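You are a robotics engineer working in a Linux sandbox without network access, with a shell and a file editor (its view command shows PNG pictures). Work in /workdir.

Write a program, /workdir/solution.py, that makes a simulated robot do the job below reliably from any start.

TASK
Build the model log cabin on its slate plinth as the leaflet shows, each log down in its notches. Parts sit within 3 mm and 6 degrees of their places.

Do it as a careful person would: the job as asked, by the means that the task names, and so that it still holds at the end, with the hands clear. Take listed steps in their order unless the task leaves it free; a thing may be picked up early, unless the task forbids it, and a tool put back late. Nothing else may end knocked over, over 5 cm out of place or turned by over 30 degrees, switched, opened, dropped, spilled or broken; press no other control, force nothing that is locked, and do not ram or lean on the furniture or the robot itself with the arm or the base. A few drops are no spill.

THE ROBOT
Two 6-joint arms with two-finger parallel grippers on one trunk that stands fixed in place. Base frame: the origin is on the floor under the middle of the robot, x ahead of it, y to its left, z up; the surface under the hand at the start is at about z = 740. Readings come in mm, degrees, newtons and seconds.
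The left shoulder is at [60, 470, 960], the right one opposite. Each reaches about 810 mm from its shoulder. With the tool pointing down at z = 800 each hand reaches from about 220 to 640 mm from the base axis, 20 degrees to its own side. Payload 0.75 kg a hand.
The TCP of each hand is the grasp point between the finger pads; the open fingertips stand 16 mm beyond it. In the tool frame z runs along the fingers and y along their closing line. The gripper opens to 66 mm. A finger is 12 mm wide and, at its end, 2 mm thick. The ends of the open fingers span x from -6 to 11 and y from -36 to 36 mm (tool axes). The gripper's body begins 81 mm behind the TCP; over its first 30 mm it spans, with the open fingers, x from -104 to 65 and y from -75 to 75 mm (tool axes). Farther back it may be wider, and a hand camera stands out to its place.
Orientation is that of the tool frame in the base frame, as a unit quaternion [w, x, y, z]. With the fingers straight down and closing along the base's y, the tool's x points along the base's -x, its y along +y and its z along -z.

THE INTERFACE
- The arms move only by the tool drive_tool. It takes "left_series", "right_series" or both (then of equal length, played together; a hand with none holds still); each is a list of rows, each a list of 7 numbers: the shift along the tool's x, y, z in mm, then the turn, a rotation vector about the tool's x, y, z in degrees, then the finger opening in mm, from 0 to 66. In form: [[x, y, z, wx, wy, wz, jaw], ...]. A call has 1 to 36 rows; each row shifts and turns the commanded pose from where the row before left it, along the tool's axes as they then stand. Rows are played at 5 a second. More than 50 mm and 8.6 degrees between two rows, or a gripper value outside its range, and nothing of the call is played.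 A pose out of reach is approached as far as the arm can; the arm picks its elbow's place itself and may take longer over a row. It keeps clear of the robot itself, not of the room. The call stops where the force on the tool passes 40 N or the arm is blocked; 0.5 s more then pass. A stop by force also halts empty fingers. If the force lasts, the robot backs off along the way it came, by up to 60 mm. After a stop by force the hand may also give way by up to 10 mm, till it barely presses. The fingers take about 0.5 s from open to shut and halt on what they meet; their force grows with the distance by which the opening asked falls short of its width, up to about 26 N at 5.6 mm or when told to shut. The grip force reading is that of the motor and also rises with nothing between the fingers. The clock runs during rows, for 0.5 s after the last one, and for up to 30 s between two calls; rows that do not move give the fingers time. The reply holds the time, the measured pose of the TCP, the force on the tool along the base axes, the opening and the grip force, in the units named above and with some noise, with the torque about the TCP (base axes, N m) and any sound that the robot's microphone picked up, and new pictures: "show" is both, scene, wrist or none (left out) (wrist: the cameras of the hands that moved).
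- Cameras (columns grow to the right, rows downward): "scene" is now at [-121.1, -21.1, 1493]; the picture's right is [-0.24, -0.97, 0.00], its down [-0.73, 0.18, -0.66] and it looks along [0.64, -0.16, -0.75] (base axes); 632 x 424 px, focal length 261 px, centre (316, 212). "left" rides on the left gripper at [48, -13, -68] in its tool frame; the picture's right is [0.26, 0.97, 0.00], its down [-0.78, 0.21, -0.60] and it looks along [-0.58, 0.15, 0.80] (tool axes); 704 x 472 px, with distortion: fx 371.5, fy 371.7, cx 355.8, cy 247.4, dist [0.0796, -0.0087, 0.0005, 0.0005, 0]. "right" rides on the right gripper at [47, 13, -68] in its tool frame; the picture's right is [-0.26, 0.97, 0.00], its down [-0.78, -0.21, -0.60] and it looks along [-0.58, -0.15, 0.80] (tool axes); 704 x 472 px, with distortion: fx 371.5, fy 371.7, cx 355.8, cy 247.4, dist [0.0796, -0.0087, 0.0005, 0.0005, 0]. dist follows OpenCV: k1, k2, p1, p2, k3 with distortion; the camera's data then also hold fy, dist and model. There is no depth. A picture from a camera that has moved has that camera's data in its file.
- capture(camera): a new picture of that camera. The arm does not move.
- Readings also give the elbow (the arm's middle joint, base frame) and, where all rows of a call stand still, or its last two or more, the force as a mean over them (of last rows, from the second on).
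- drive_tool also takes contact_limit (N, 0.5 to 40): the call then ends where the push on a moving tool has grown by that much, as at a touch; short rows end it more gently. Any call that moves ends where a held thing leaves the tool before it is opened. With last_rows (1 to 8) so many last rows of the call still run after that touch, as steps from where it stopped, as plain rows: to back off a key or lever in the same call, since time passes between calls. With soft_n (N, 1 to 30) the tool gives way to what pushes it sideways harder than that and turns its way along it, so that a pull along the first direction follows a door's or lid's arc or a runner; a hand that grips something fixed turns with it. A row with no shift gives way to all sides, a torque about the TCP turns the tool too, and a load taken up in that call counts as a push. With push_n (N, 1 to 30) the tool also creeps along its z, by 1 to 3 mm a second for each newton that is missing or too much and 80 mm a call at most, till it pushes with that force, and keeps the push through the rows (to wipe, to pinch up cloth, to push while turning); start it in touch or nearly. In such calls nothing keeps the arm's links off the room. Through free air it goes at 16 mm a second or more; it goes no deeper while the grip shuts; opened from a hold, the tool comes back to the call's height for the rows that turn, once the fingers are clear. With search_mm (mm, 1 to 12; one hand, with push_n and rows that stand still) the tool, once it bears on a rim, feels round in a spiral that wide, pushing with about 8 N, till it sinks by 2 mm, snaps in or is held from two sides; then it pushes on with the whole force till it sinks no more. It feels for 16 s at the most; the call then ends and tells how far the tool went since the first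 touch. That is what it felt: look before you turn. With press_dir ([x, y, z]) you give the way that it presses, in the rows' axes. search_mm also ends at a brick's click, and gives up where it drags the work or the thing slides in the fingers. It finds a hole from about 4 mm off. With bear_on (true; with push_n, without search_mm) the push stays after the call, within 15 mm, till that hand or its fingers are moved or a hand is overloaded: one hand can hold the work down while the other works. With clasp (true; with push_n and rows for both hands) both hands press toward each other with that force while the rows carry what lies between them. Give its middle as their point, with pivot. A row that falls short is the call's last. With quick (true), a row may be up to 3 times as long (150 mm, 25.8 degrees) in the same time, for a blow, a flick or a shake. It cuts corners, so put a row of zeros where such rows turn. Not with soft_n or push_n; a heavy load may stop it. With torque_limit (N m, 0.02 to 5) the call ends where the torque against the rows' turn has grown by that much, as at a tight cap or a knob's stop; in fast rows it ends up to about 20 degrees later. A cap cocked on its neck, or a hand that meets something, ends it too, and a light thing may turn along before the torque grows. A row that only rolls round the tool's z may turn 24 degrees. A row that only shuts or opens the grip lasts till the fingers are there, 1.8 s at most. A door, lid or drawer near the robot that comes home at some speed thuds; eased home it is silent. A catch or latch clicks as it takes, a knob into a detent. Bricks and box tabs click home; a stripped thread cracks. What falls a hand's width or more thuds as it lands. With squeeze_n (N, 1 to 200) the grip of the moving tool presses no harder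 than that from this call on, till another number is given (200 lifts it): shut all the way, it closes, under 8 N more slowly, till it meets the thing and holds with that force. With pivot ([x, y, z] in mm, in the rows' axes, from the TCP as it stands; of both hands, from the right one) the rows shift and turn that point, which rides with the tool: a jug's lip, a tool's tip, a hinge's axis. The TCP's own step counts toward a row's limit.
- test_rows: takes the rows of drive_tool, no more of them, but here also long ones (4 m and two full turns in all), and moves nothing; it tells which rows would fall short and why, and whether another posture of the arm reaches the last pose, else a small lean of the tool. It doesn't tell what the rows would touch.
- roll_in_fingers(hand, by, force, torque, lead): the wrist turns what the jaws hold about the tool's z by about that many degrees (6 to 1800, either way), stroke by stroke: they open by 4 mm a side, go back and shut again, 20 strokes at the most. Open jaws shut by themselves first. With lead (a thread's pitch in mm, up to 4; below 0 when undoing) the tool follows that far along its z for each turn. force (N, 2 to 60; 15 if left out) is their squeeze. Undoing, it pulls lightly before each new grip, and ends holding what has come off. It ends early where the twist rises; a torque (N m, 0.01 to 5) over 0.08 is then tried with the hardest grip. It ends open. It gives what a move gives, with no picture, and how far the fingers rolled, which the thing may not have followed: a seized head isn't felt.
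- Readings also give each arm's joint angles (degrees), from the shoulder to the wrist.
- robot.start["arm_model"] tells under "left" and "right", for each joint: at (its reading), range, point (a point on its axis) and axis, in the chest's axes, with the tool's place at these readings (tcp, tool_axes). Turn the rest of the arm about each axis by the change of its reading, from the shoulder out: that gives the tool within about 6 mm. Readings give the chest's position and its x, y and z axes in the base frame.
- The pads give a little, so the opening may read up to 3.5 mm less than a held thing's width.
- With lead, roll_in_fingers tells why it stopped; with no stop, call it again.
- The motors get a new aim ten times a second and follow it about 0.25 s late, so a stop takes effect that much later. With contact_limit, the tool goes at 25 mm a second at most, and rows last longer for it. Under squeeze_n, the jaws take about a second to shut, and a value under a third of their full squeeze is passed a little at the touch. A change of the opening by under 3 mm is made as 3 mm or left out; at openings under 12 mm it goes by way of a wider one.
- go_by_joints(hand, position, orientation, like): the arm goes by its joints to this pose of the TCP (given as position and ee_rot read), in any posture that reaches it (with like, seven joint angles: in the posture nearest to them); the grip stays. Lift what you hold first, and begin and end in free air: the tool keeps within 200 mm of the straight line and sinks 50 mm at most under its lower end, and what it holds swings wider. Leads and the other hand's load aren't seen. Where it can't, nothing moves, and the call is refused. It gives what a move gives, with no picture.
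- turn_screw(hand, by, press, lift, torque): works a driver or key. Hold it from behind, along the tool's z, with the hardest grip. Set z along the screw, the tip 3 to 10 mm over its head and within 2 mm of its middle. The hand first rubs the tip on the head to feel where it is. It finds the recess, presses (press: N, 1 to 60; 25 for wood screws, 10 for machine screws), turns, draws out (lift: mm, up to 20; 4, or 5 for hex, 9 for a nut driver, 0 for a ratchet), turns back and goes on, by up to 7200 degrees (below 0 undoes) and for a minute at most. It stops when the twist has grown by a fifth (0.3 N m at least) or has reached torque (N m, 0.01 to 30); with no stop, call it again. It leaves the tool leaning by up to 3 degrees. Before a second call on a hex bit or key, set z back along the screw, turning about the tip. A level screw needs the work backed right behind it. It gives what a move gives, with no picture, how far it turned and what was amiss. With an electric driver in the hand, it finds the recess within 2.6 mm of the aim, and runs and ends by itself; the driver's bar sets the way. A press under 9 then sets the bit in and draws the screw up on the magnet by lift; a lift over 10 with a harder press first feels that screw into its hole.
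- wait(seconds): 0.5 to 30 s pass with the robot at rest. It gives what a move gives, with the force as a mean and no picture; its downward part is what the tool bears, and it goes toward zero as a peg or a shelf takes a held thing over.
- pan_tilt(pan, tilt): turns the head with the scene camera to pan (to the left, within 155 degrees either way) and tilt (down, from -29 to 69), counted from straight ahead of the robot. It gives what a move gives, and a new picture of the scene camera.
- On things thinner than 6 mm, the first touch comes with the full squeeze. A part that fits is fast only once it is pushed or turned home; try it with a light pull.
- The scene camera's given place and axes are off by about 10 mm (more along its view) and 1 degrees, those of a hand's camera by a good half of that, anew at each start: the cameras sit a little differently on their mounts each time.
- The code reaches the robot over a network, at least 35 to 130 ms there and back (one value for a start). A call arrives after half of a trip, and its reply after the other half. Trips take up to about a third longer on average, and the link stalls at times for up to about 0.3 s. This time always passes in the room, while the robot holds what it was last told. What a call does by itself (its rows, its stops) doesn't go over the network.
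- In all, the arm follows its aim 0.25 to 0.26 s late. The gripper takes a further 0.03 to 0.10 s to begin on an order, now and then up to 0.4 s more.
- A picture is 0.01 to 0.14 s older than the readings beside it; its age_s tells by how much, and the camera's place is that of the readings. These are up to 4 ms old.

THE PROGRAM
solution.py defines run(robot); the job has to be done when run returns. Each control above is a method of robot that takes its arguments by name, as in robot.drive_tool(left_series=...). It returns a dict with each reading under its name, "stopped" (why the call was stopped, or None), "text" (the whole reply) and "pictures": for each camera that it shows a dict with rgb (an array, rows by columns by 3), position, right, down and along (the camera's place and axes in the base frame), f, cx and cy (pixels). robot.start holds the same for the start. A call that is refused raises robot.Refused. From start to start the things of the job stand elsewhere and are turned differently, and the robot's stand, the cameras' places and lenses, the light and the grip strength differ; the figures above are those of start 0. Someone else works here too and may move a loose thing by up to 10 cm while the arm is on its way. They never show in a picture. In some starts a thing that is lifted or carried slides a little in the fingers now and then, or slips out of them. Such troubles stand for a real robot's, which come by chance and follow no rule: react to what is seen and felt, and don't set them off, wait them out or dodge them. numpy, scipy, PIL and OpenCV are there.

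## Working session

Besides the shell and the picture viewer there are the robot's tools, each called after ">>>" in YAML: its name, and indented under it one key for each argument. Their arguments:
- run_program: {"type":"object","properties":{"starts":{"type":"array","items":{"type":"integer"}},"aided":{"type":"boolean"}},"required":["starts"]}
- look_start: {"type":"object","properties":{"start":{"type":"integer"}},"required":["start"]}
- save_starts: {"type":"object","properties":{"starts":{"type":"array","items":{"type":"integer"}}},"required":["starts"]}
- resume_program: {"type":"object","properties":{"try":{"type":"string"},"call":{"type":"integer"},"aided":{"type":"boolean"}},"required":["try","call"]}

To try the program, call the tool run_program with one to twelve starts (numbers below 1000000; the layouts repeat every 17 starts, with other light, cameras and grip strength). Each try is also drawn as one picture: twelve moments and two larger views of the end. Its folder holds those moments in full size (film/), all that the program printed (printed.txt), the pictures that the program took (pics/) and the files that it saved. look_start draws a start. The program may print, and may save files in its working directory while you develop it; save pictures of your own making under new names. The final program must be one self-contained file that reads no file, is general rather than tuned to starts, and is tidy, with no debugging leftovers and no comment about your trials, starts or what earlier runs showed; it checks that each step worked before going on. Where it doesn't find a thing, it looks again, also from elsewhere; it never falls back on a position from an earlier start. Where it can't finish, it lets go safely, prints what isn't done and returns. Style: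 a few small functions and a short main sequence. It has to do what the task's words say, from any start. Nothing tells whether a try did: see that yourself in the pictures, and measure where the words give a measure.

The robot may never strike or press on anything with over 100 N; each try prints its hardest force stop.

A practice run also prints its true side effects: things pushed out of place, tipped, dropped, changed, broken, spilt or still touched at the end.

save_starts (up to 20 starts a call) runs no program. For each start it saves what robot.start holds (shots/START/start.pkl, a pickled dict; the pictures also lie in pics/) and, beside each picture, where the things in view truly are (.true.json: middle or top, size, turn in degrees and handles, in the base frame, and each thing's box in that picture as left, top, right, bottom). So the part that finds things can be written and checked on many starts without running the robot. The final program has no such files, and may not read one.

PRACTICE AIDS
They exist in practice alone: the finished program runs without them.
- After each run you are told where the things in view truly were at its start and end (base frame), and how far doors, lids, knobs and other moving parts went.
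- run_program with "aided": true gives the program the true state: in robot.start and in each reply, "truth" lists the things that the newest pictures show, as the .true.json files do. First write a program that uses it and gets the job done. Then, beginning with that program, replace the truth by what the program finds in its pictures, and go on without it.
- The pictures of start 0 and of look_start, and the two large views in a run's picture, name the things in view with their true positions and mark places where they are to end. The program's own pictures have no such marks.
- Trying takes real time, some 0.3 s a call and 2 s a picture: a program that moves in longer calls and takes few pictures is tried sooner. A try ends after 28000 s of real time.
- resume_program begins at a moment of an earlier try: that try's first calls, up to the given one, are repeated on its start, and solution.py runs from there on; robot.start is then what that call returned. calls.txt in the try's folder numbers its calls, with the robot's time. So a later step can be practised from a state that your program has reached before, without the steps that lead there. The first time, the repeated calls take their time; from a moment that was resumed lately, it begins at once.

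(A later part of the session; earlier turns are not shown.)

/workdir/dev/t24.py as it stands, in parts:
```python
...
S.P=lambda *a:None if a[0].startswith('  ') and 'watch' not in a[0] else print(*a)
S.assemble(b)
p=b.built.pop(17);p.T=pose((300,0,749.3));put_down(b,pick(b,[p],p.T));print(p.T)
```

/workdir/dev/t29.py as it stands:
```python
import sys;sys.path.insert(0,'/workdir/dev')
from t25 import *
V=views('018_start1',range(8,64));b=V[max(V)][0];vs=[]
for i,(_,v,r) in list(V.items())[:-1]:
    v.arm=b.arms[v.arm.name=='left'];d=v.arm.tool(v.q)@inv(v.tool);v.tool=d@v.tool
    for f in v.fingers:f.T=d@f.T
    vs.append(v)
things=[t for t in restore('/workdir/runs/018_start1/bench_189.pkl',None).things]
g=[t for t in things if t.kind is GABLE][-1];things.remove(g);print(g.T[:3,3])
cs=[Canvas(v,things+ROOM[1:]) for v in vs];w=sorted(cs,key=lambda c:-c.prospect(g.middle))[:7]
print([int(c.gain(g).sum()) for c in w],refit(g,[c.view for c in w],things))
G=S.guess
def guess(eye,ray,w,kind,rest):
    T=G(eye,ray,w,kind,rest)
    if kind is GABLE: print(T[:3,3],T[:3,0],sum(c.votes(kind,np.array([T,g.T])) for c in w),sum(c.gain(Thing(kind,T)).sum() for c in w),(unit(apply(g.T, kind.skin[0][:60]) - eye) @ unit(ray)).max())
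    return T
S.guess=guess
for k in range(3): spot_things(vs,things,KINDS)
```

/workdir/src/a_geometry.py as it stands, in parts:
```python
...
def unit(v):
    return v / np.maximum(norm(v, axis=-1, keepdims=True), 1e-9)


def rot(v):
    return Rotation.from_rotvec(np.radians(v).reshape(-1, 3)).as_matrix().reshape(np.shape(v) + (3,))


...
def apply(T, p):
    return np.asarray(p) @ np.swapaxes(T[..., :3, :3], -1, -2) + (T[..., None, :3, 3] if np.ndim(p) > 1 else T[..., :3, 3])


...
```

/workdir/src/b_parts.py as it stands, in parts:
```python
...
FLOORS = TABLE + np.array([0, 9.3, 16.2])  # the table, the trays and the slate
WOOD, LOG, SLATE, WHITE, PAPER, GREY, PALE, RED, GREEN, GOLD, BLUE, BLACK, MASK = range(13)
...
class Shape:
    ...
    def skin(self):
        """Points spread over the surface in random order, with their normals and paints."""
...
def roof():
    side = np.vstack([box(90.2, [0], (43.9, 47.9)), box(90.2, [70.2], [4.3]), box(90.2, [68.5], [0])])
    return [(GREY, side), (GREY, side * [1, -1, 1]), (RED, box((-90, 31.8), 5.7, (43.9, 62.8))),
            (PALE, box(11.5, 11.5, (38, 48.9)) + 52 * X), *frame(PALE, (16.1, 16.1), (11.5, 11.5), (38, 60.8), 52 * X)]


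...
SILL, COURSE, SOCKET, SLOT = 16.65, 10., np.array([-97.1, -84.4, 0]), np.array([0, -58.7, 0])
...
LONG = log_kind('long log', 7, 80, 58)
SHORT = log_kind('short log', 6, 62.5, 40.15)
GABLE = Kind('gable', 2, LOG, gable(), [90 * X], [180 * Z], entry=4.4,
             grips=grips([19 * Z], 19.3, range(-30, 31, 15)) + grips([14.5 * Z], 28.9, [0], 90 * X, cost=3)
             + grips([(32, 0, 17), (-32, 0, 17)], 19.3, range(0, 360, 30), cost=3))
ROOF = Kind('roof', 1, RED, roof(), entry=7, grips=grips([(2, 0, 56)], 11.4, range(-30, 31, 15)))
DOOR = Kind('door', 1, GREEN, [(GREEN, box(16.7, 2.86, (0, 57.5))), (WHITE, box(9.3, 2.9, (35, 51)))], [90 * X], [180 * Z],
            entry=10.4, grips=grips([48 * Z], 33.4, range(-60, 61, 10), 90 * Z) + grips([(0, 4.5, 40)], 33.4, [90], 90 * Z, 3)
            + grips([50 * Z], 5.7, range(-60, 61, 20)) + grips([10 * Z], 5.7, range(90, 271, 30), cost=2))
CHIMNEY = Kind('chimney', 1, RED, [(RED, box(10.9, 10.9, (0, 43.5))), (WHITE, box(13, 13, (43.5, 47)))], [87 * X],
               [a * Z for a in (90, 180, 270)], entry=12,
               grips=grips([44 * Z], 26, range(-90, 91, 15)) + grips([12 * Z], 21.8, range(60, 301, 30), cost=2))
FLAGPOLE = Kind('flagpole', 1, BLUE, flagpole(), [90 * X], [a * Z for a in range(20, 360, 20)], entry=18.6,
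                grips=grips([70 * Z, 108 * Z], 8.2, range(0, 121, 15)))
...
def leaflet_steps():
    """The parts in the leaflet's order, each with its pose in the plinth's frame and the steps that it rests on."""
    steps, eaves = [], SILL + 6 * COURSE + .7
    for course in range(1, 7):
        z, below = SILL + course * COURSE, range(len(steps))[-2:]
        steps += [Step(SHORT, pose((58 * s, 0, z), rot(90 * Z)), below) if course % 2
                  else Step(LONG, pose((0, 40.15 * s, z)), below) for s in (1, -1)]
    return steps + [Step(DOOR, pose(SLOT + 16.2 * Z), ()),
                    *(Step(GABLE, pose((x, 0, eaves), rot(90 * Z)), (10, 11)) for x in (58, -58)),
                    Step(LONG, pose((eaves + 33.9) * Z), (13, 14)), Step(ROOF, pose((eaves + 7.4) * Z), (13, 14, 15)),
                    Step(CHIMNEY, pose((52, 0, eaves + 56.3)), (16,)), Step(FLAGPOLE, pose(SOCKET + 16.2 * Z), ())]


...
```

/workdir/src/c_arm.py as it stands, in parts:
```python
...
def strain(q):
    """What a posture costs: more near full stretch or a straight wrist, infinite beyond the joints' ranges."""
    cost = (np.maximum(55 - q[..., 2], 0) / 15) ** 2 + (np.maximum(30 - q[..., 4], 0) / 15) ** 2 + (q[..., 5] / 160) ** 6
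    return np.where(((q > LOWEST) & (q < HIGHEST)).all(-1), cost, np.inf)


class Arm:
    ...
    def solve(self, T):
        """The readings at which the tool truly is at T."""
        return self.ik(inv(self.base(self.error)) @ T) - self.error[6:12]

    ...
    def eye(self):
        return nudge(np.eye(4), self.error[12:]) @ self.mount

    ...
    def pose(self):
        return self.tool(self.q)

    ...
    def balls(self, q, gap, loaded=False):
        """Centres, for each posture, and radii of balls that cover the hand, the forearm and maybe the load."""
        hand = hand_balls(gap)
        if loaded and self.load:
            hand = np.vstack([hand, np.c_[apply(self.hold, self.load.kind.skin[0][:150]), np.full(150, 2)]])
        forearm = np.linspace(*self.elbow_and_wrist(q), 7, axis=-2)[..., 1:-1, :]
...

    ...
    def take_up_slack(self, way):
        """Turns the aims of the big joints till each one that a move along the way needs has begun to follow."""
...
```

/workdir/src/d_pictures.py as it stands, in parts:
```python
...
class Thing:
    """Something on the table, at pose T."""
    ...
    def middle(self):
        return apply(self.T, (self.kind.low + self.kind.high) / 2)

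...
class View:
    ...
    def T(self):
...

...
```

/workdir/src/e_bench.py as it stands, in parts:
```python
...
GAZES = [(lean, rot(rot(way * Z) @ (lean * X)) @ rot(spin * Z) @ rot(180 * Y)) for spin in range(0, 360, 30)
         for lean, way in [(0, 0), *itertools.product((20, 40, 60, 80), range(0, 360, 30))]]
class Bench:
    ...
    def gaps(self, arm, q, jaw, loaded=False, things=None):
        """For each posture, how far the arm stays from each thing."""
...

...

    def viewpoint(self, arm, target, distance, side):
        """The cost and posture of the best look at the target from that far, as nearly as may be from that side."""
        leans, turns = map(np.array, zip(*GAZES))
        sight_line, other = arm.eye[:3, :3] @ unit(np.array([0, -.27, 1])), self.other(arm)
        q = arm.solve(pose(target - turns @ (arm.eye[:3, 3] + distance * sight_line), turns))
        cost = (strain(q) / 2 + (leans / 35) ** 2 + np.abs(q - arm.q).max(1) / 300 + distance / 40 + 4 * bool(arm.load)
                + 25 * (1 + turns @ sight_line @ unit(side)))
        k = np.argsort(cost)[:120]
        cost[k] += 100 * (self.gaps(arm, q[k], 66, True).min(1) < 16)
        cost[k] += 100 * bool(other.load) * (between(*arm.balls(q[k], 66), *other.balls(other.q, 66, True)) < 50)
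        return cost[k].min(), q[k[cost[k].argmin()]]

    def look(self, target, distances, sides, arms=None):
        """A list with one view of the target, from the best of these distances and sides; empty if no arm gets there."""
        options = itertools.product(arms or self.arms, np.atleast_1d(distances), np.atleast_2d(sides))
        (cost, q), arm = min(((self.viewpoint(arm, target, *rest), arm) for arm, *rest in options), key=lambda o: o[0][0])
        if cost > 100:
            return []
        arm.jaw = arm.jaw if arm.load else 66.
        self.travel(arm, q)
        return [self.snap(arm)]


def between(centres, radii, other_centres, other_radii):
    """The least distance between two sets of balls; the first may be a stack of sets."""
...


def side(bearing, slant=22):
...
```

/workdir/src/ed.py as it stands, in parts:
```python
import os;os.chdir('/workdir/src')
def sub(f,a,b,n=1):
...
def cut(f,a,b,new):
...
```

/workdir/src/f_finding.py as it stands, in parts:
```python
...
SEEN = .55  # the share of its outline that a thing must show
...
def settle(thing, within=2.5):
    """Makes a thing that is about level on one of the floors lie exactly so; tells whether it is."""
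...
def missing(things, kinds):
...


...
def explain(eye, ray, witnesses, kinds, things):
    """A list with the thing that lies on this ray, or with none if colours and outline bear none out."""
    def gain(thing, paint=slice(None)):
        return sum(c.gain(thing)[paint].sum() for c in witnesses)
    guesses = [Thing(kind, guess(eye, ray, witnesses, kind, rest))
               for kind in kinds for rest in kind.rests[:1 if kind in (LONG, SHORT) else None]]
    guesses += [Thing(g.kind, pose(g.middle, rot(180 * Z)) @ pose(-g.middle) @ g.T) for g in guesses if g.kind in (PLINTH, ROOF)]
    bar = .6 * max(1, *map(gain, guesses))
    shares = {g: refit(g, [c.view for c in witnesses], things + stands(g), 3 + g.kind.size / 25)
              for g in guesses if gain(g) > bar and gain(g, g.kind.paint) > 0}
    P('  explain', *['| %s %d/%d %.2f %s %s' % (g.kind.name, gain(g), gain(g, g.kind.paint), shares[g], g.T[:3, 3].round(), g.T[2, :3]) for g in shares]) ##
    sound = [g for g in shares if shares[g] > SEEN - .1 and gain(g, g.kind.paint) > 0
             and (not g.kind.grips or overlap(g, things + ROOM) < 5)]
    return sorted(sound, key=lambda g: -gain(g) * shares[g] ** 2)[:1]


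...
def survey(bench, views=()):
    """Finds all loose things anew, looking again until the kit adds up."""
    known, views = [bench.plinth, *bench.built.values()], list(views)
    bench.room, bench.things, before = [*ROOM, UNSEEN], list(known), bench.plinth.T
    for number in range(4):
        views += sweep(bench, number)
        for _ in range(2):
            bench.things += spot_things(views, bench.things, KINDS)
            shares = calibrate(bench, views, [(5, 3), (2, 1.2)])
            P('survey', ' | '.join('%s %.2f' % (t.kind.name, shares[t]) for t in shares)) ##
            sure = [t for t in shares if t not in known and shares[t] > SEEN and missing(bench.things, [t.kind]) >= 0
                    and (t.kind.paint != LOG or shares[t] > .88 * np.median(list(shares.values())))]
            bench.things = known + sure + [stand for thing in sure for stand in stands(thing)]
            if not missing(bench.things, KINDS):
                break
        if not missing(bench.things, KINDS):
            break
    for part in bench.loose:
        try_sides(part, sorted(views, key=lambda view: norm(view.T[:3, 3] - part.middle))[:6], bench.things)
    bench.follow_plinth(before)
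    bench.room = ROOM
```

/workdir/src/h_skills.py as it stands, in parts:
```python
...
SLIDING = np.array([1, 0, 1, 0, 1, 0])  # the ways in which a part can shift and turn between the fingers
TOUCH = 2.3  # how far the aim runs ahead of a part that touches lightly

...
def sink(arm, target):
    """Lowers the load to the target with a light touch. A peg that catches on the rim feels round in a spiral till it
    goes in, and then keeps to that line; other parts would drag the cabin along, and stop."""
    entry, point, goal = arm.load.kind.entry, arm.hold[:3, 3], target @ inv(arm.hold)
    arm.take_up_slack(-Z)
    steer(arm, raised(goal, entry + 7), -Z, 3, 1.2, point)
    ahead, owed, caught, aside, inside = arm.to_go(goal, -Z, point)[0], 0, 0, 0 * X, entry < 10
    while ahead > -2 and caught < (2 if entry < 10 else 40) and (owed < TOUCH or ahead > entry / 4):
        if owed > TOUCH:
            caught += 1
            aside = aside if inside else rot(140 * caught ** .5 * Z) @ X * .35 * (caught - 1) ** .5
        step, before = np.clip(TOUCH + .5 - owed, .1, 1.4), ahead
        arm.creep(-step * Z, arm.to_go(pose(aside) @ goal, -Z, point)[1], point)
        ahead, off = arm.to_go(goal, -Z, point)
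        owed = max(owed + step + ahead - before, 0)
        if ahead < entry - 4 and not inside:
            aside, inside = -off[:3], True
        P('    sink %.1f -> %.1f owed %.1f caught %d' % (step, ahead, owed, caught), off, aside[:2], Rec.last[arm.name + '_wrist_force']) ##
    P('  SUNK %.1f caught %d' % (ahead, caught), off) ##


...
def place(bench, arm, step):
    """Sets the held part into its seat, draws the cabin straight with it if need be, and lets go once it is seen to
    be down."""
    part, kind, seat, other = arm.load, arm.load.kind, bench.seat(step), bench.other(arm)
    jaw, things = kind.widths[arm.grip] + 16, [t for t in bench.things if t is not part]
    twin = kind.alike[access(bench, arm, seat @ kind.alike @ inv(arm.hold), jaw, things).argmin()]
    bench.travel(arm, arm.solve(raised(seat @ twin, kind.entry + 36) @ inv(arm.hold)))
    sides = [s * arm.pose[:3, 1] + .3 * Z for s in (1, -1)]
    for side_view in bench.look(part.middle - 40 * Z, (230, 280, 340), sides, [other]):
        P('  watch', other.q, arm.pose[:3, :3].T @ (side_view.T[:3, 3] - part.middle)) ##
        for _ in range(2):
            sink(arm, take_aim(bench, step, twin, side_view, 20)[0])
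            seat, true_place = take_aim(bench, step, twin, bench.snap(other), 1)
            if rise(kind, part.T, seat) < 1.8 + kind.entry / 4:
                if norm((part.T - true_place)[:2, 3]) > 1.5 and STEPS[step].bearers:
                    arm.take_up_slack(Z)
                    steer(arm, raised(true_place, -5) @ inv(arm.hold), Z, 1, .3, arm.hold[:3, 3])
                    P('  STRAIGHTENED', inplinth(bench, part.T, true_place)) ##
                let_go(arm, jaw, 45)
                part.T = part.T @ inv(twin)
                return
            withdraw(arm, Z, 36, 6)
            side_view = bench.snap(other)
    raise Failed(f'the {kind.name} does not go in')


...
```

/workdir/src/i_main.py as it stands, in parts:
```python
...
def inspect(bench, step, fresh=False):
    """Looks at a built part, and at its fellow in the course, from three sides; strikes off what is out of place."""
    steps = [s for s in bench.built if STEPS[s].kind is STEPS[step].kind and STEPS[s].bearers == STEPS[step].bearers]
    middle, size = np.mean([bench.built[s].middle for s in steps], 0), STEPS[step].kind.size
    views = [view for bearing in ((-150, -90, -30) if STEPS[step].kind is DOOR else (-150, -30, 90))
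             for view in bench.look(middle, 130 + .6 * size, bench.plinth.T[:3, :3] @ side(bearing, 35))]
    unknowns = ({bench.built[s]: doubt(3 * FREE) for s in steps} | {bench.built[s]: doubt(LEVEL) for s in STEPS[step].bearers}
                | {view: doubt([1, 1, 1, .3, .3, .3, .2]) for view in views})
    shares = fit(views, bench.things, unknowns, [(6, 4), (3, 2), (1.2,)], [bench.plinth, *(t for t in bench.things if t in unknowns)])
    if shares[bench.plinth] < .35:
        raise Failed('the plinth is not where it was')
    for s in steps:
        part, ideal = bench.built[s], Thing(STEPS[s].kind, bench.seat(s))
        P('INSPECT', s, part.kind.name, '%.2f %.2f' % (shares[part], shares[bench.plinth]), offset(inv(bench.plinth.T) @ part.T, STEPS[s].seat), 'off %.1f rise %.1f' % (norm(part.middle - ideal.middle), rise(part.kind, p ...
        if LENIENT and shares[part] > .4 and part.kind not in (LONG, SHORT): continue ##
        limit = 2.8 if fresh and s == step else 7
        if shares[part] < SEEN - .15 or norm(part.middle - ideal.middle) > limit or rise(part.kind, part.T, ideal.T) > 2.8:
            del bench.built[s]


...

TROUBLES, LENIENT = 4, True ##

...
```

```bash
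cd /workdir/src; cat > /tmp/e3.py <<'E'
import sys;sys.path.insert(0,'/workdir/src')
from ed import *
# seats
sub('b_parts.py','SILL + 6 * COURSE + .7','SILL + 6 * COURSE + 1')
sub('b_parts.py','SLOT + 16.2 * Z','SLOT + 17.3 * Z')
sub('b_parts.py','SOCKET + 16.2 * Z','SOCKET + 17.3 * Z')
sub('b_parts.py','eaves + 7.4','eaves + 9')
sub('b_parts.py','eaves + 56.3','eaves + 59.1')
sub('b_parts.py','(38, 48.9)','(38, 50)')
sub('b_parts.py','entry=10.4','entry=9.3')
sub('b_parts.py','entry=12,','entry=10.5,')
sub('b_parts.py','entry=18.6','entry=17.5')
sub('b_parts.py','entry=7,','entry=5,')
sub('h_skills.py','entry < 10','entry < PEG',0)
sub('h_skills.py','TOUCH = 2.3 ','PEG = 8  # a part that goes deeper than this into its seat fits it closely\nTOUCH = 2.3 ')
sub('h_skills.py','''                    arm.take_up_slack(Z)
''','')
# finding
sub('f_finding.py','''    bar = .6 *''','''    guesses += [Thing(GABLE, pose((*g.middle[:2], FLOORS[1]), rot(np.degrees(np.arctan2(g.T[1, 0], g.T[0, 0])) * Z)))
                for g in guesses if g.kind is SHORT]
    bar = .6 *''')
sub('f_finding.py','-gain(g) * shares[g] ** 2)[:1]','-gain(g) * shares[g] ** 2 * (4 + settle(g)))[:1]')
sub('f_finding.py','''            sure = [t for t in shares if t not in known and shares[t] > SEEN and missing(bench.things, [t.kind]) >= 0
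                    and (t.kind.paint != LOG or shares[t] > .88 * np.median(list(shares.values())))]
''','''            usual = np.median([shares[t] for t in shares if t not in known[1:]])
            sure = [t for t in shares if t not in known and missing(bench.things, [t.kind]) >= 0
                    and shares[t] > max(SEEN, usual * ({LONG: .88, SHORT: .88, GABLE: .8}.get(t.kind, 0) - .05 * number))]
''')
# viewpoints
cut('e_bench.py','    def viewpoint','    def look','''    def viewpoint(self, arm, target, distance, side):
        """The cost and posture of the best look at the target points from that far, as nearly as may be from that side."""
        leans, turns = map(np.array, zip(*GAZES))
        sight_line, other, points = arm.eye[:3, :3] @ unit(np.array([0, -.27, 1])), self.other(arm), np.atleast_2d(target)
        tools = pose(points.mean(0) - turns @ (arm.eye[:3, 3] + distance * sight_line), turns)
        q, (x, y, z) = arm.solve(tools), apply(inv(tools @ arm.eye), points).T
        hidden = (np.abs(y) > .6 * z) | (np.abs(x) > np.where(y < -.1 * z, .9 * z, .33 * z + .4 * y))
        cost = (strain(q) / 2 + (leans / 35) ** 2 + np.abs(q - arm.q).max(1) / 300 + distance / 40 + 4 * bool(arm.load)
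                + 25 * (1 + turns @ sight_line @ unit(side)) + 20 * hidden.mean(0))
        k = np.argsort(cost)[:120]
        cost[k] += 100 * (self.gaps(arm, q[k], 66, True).min(1) < 16)
        cost[k] += 100 * bool(other.load) * (between(*arm.balls(q[k], 66), *other.balls(other.q, 66, True)) < 50)
        return cost[k].min(), q[k[cost[k].argmin()]]

''')
sub('h_skills.py','''    sides = [s * arm.pose[:3, 1] + .3 * Z for s in (1, -1)]
    for side_view in bench.look(part.middle - 40 * Z, (230, 280, 340), sides, [other]):''','''    sights = np.vstack([apply(t.T, t.kind.skin[0][:40]) for t in (part, bench.plinth)])
    for side_view in bench.look(sights, (230, 270, 320, 380), [s * arm.pose[:3, 1] + .4 * Z for s in (1, -1)], [other]):''')
sub('i_main.py','TROUBLES, LENIENT = 4, True ##','TROUBLES = 4')
sub('i_main.py','''        if LENIENT and shares[part] > .4 and part.kind not in (LONG, SHORT): continue ##
''','')
E
python /tmp/e3.py; export OMP_NUM_THREADS=1 OPENBLAS_NUM_THREADS=1; python build.py; cd ../dev; python t29.py | grep explain | cut -c1-250;  sed -i 's/^S.assemble(b)/S.inspect=lambda b,s,f:setattr(b.built[s],"T",b.seat(s))\nS.assemble(b)/' t24.py; python t24.py 2>&1 | grep "watch\|TROU\|Err"; sed -n '/^def recover/,$p' ../src/i_main.py >/dev/null
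```

```text
1537 lines
  explain | gable 383/383 0.34 [ 292. -618.  755.] [-0.07  0.99  0.12] | long log 406/406 0.45 [ 278. -636.  761.] [ 0.05 -0.02  1.  ] | short log 469/469 0.55 [ 278. -619.  759.] [ 0.14 -0.03  0.99] | gable 594/594 0.61 [ 280. -618.  748.] [0.04 0.0
  explain | long log 407/407 0.45 [ 278. -636.  760.] [ 0.07 -0.02  1.  ] | short log 466/466 0.55 [ 278. -618.  760.] [0.14 0.03 0.99] | gable 592/592 0.61 [ 281. -618.  748.] [0.04 0.05 1.  ]
  explain | long log 398/398 0.46 [ 278. -636.  763.] [ 0.04 -0.03  1.  ] | short log 466/466 0.55 [ 278. -618.  760.] [0.14 0.06 0.99] | gable 590/590 0.60 [ 280. -618.  748.] [0.04 0.06 1.  ]
  watch [-82.49  49.93  53.21  36.73  57.67 -67.35] [-110.22  237.91 -139.68]
  watch [-50.99  46.95  62.93 -36.15  44.64  29.21] [  28.66 -225.41 -107.93]
  watch [-56.24  53.31  45.06  -4.13  43.46  95.63] [   4.15  239.7  -114.64]
  watch [-40.48  39.12  70.13 -39.73  51.21  69.44] [  33.21 -257.47  -91.71]
  watch [-85.21  41.1   59.47  36.57  61.33 -68.03] [-172.6   303.34 -117.74]
  watch [-85.4   40.55  59.21  36.34  62.09 -67.64] [ 173.71 -305.06 -117.4 ]
  watch [-48.86  53.86  57.52 -67.39  38.94  -4.84] [ 66.43 215.39 -55.04]
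  watch [-42.69  30.74  81.83 -40.95  47.34  70.15] [ -40.91  238.27 -102.52]
```

>>> run_program:
  starts: [3,6,7,8,10,13]
  aided: true

```text
start 3: the program ran to its end; ended at 1548 s after 1221 calls; force stops 0; side effects: none; picture: runs/019_start3/film.png
truly, at the start (base frame, mm): cabin plinth middle [379.0, -323.0, 757.0], turned -91.0 degrees; short log middle [227.0, -555.0, 759.0], turned -92.0 degrees; long log middle [225.0, 40.0, 759.0], turned -89.0 degrees; short log middle [279.0, -556.0, 759.0], turned -92.0 degrees; long log middle [277.0, 42.0, 759.0], turned -89.0 degrees; short log middle [331.0, -558.0, 759.0], turned -92.0 degrees; long log middle [332.0, 24.0, 759.0], turned 99.0 degrees; short log middle [382.0, -559.0, 759.0], turned -92.0 degrees; long log middle [381.0, 44.0, 759.0], turned -89.0 degrees; short log middle [434.0, -561.0, 759.0], turned -92.0 degrees; long log middle [433.0, 45.0, 759.0], turned -89.0 degrees; short log middle [486.0, -562.0, 759.0], turned -92.0 degrees; long log middle [537.0, 57.0, 750.0], turned 92.0 degrees; gable middle [222.0, -709.0, 772.0], turned -92.0 degrees; gable middle [274.0, -710.0, 772.0], turned -92.0 degrees; long log middle [358.0, -79.0, 759.0], turned 1.0 degrees
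truly, at the end (base frame, mm): cabin plinth middle [379.0, -323.0, 757.0], turned -91.0 degrees; short log middle [227.0, -555.0, 759.0], turned -92.0 degrees; long log middle [225.0, 40.0, 759.0], turned -89.0 degrees; short log middle [390.0, -380.0, 807.0], turned -1.0 degrees; long log middle [432.0, -324.0, 777.0], turned -92.0 degrees; short log middle [394.0, -265.0, 787.0], turned -2.0 degrees; long log middle [352.0, -322.0, 777.0], turned 89.0 degrees; short log middle [391.0, -381.0, 767.0], turned -2.0 degrees; long log middle [432.0, -323.0, 797.0], turned -92.0 degrees; short log middle [394.0, -265.0, 767.0], turned -2.0 degrees; long log middle [352.0, -322.0, 797.0], turned -91.0 degrees; short log middle [391.0, -380.0, 787.0], turned -1.0 degrees; long log middle [537.0, 57.0, 750.0], turned 92.0 degrees; gable middle [222.0, -709.0, 772.0], turned -92.0 degrees; gable middle [274.0, -710.0, 772.0], turned -92.0 degrees; long log middle [358.0, -79.0, 759.0], turned 1.0 degrees
Not in place: short log, long log, long log, door, gable, gable, long log, roof, chimney, flagpole

start 6: the program ran to its end; ended at 1598 s after 1171 calls; force stops 0; side effects: none; picture: runs/019_start6/film.png
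truly, at the start (base frame, mm): cabin plinth middle [404.0, -131.0, 757.0], turned 86.0 degrees; short log middle [274.0, -352.0, 759.0], turned -88.0 degrees; long log middle [271.0, 278.0, 759.0], turned -94.0 degrees; short log middle [326.0, -350.0, 759.0], turned -88.0 degrees; long log middle [312.0, 330.0, 759.0], turned 83.0 degrees; short log middle [378.0, -348.0, 759.0], turned -88.0 degrees; long log middle [375.0, 270.0, 759.0], turned -94.0 degrees; short log middle [430.0, -347.0, 759.0], turned -88.0 degrees; long log middle [426.0, 266.0, 759.0], turned -94.0 degrees; short log middle [482.0, -345.0, 759.0], turned -88.0 degrees; long log middle [478.0, 262.0, 759.0], turned -94.0 degrees; short log middle [534.0, -343.0, 759.0], turned -88.0 degrees; long log middle [576.0, 310.0, 757.0], turned -63.0 degrees; gable middle [280.0, -506.0, 772.0], turned -88.0 degrees; gable middle [332.0, -504.0, 772.0], turned -88.0 degrees; long log middle [391.0, 146.0, 759.0], turned -4.0 degrees
truly, at the end (base frame, mm): cabin plinth middle [404.0, -131.0, 757.0], turned 86.0 degrees; short log middle [396.0, -72.0, 807.0], turned 176.0 degrees; long log middle [271.0, 278.0, 759.0], turned -94.0 degrees; short log middle [389.0, -188.0, 807.0], turned 176.0 degrees; long log middle [312.0, 330.0, 759.0], turned 83.0 degrees; short log middle [396.0, -72.0, 767.0], turned 177.0 degrees; long log middle [353.0, -128.0, 777.0], turned 86.0 degrees; short log middle [388.0, -188.0, 767.0], turned 177.0 degrees; long log middle [432.0, -132.0, 797.0], turned 86.0 degrees; short log middle [397.0, -71.0, 787.0], turned 176.0 degrees; long log middle [485.0, 239.0, 759.0], turned 23.0 degrees; short log middle [389.0, -187.0, 787.0], turned 176.0 degrees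; long log middle [353.0, -126.0, 797.0], turned -94.0 degrees; gable middle [280.0, -506.0, 772.0], turned -88.0 degrees; gable middle [332.0, -504.0, 772.0], turned -88.0 degrees; long log middle [432.0, -133.0, 777.0], turned 86.0 degrees
Not in place: long log, long log, door, gable, gable, long log, roof, chimney, flagpole

start 7: the program ran to its end; ended at 2150 s after 1757 calls; force stops 0; side effects: none; picture: runs/019_start7/film.png
truly, at the start (base frame, mm): cabin plinth middle [371.0, -173.0, 757.0], turned 4.0 degrees; short log middle [230.0, -388.0, 759.0], turned -90.0 degrees; long log middle [225.0, 198.0, 759.0], turned -89.0 degrees; short log middle [282.0, -388.0, 759.0], turned -90.0 degrees; long log middle [275.0, 279.0, 759.0], turned 92.0 degrees; short log middle [334.0, -388.0, 759.0], turned -90.0 degrees; long log middle [329.0, 201.0, 759.0], turned -89.0 degrees; short log middle [386.0, -388.0, 759.0], turned -90.0 degrees; long log middle [381.0, 202.0, 759.0], turned -89.0 degrees; short log middle [438.0, -388.0, 759.0], turned -90.0 degrees; long log middle [433.0, 203.0, 759.0], turned -89.0 degrees; short log middle [490.0, -388.0, 759.0], turned -90.0 degrees; long log middle [557.0, 219.0, 750.0], turned 85.0 degrees; gable middle [230.0, -542.0, 772.0], turned -90.0 degrees; gable middle [282.0, -542.0, 772.0], turned -90.0 degrees; long log middle [418.0, 94.0, 759.0], turned -179.0 degrees
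truly, at the end (base frame, mm): cabin plinth middle [371.0, -173.0, 757.0], turned 4.0 degrees; short log middle [312.0, -163.0, 807.0], turned 94.0 degrees; long log middle [225.0, 199.0, 759.0], turned -89.0 degrees; short log middle [428.0, -155.0, 807.0], turned -86.0 degrees; long log middle [373.0, -200.0, 777.0], turned -176.0 degrees; short log middle [313.0, -165.0, 787.0], turned -86.0 degrees; long log middle [368.0, -120.0, 777.0], turned 4.0 degrees; short log middle [428.0, -156.0, 767.0], turned -86.0 degrees; long log middle [368.0, -120.0, 797.0], turned 4.0 degrees; short log middle [313.0, -164.0, 767.0], turned -86.0 degrees; long log middle [374.0, -200.0, 797.0], turned -176.0 degrees; short log middle [429.0, -156.0, 787.0], turned -85.0 degrees; long log middle [373.0, -198.0, 817.0], turned -176.0 degrees; gable middle [230.0, -542.0, 772.0], turned -90.0 degrees; gable middle [428.0, -155.0, 840.0], turned 94.0 degrees; long log middle [368.0, -119.0, 817.0], turned -176.0 degrees
Not in place: gable, long log, roof, chimney, flagpole

start 8: the program ran to its end; ended at 1464 s after 1235 calls; force stops 0; side effects: none; picture: runs/019_start8/film.png
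truly, at the start (base frame, mm): cabin plinth middle [415.0, -318.0, 757.0], turned -81.0 degrees; short log middle [244.0, -471.0, 759.0], turned -87.0 degrees; long log middle [211.0, 63.0, 759.0], turned -90.0 degrees; short log middle [282.0, -538.0, 759.0], turned -90.0 degrees; long log middle [263.0, 63.0, 759.0], turned -90.0 degrees; short log middle [334.0, -538.0, 759.0], turned -90.0 degrees; long log middle [315.0, 63.0, 759.0], turned -90.0 degrees; short log middle [386.0, -538.0, 759.0], turned -90.0 degrees; long log middle [367.0, 62.0, 759.0], turned -90.0 degrees; short log middle [438.0, -538.0, 759.0], turned -90.0 degrees; long log middle [419.0, 62.0, 759.0], turned -90.0 degrees; short log middle [490.0, -538.0, 759.0], turned -90.0 degrees; long log middle [480.0, 130.0, 759.0], turned -78.0 degrees; gable middle [230.0, -692.0, 772.0], turned -90.0 degrees; gable middle [311.0, -686.0, 772.0], turned 82.0 degrees; long log middle [295.0, -59.0, 759.0], turned 2.0 degrees
truly, at the end (base frame, mm): cabin plinth middle [415.0, -318.0, 757.0], turned -81.0 degrees; short log middle [244.0, -471.0, 759.0], turned -87.0 degrees; long log middle [211.0, 63.0, 759.0], turned -90.0 degrees; short log middle [436.0, -372.0, 807.0], turned 9.0 degrees; long log middle [387.0, -321.0, 777.0], turned -81.0 degrees; short log middle [419.0, -258.0, 787.0], turned 8.0 degrees; long log middle [467.0, -310.0, 797.0], turned -82.0 degrees; short log middle [436.0, -372.0, 767.0], turned 9.0 degrees; long log middle [387.0, -321.0, 797.0], turned -82.0 degrees; short log middle [418.0, -259.0, 767.0], turned 9.0 degrees; long log middle [419.0, 62.0, 759.0], turned -90.0 degrees; short log middle [435.0, -372.0, 787.0], turned 8.0 degrees; long log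 middle [480.0, 130.0, 759.0], turned -78.0 degrees; gable middle [230.0, -692.0, 772.0], turned -90.0 degrees; gable middle [311.0, -686.0, 772.0], turned 82.0 degrees; long log middle [467.0, -309.0, 777.0], turned 99.0 degrees
Not in place: short log, long log, long log, door, gable, gable, long log, roof, chimney, flagpole

start 10: the program ran to its end; ended at 2766 s after 1968 calls; force stops 0; side effects: none; picture: runs/019_start10/film.png
truly, at the start (base frame, mm): cabin plinth middle [462.0, -230.0, 757.0], turned -92.0 degrees; short log middle [326.0, -445.0, 759.0], turned -91.0 degrees; long log middle [327.0, 143.0, 759.0], turned -89.0 degrees; short log middle [378.0, -446.0, 759.0], turned -91.0 degrees; long log middle [379.0, 144.0, 759.0], turned -89.0 degrees; short log middle [430.0, -447.0, 759.0], turned -91.0 degrees; long log middle [431.0, 144.0, 759.0], turned -89.0 degrees; short log middle [482.0, -449.0, 759.0], turned -91.0 degrees; long log middle [483.0, 145.0, 759.0], turned -89.0 degrees; short log middle [534.0, -450.0, 759.0], turned -91.0 degrees; long log middle [524.0, 175.0, 759.0], turned 90.0 degrees; short log middle [586.0, -451.0, 759.0], turned -91.0 degrees; long log middle [587.0, 146.0, 759.0], turned -89.0 degrees; gable middle [323.0, -599.0, 772.0], turned -91.0 degrees; gable middle [375.0, -600.0, 772.0], turned -91.0 degrees; long log middle [486.0, 10.0, 759.0], turned -173.0 degrees
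truly, at the end (base frame, mm): cabin plinth middle [462.0, -230.0, 757.0], turned -92.0 degrees; short log middle [476.0, -171.0, 767.0], turned 178.0 degrees; long log middle [515.0, -230.0, 777.0], turned -92.0 degrees; short log middle [472.0, -288.0, 767.0], turned 178.0 degrees; long log middle [435.0, -228.0, 777.0], turned 88.0 degrees; short log middle [473.0, -286.0, 787.0], turned 178.0 degrees; long log middle [514.0, -230.0, 797.0], turned 88.0 degrees; short log middle [477.0, -170.0, 787.0], turned 178.0 degrees; long log middle [435.0, -227.0, 797.0], turned -92.0 degrees; short log middle [473.0, -286.0, 806.0], turned 178.0 degrees; long log middle [515.0, -230.0, 816.0], turned 88.0 degrees; short log middle [478.0, -170.0, 806.0], turned -2.0 degrees; long log middle [436.0, -227.0, 816.0], turned 88.0 degrees; gable middle [478.0, -171.0, 839.0], turned -2.0 degrees; long log middle [475.0, -230.0, 851.0], turned -92.0 degrees; toy door middle [415.0, -228.0, 786.0], turned -92.0 degrees
The cabin is built.

start 13: the program ran to its end; ended at 1560 s after 1214 calls; force stops 0; side effects: none; picture: runs/019_start13/film.png
truly, at the start (base frame, mm): cabin plinth middle [398.0, -229.0, 757.0], turned -91.0 degrees; short log middle [230.0, -438.0, 759.0], turned -90.0 degrees; long log middle [210.0, 176.0, 759.0], turned -91.0 degrees; short log middle [282.0, -438.0, 759.0], turned -90.0 degrees; long log middle [263.0, 218.0, 759.0], turned 100.0 degrees; short log middle [334.0, -438.0, 759.0], turned -90.0 degrees; long log middle [314.0, 174.0, 759.0], turned -91.0 degrees; short log middle [386.0, -438.0, 759.0], turned -90.0 degrees; long log middle [366.0, 173.0, 759.0], turned -91.0 degrees; short log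 middle [438.0, -438.0, 759.0], turned -90.0 degrees; long log middle [418.0, 172.0, 759.0], turned -91.0 degrees; short log middle [490.0, -438.0, 759.0], turned -90.0 degrees; long log middle [470.0, 171.0, 759.0], turned -91.0 degrees; gable middle [230.0, -592.0, 772.0], turned -90.0 degrees; gable middle [282.0, -592.0, 772.0], turned -90.0 degrees; long log middle [381.0, 50.0, 759.0], turned 172.0 degrees
truly, at the end (base frame, mm): cabin plinth middle [398.0, -229.0, 757.0], turned -91.0 degrees; short log middle [230.0, -438.0, 759.0], turned -90.0 degrees; long log middle [210.0, 176.0, 759.0], turned -91.0 degrees; short log middle [409.0, -286.0, 807.0], turned 179.0 degrees; long log middle [371.0, -227.0, 797.0], turned -91.0 degrees; short log middle [412.0, -170.0, 787.0], turned 179.0 degrees; long log middle [371.0, -227.0, 777.0], turned -92.0 degrees; short log middle [409.0, -286.0, 787.0], turned 178.0 degrees; long log middle [450.0, -229.0, 797.0], turned -91.0 degrees; short log middle [409.0, -286.0, 767.0], turned 179.0 degrees; long log middle [418.0, 172.0, 759.0], turned -91.0 degrees; short log middle [411.0, -171.0, 767.0], turned 179.0 degrees; long log middle [470.0, 171.0, 759.0], turned -91.0 degrees; gable middle [230.0, -592.0, 772.0], turned -90.0 degrees; gable middle [282.0, -592.0, 772.0], turned -90.0 degrees; long log middle [451.0, -229.0, 777.0], turned -91.0 degrees
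Not in place: short log, long log, long log, door, gable, gable, long log, roof, chimney, flagpole
```

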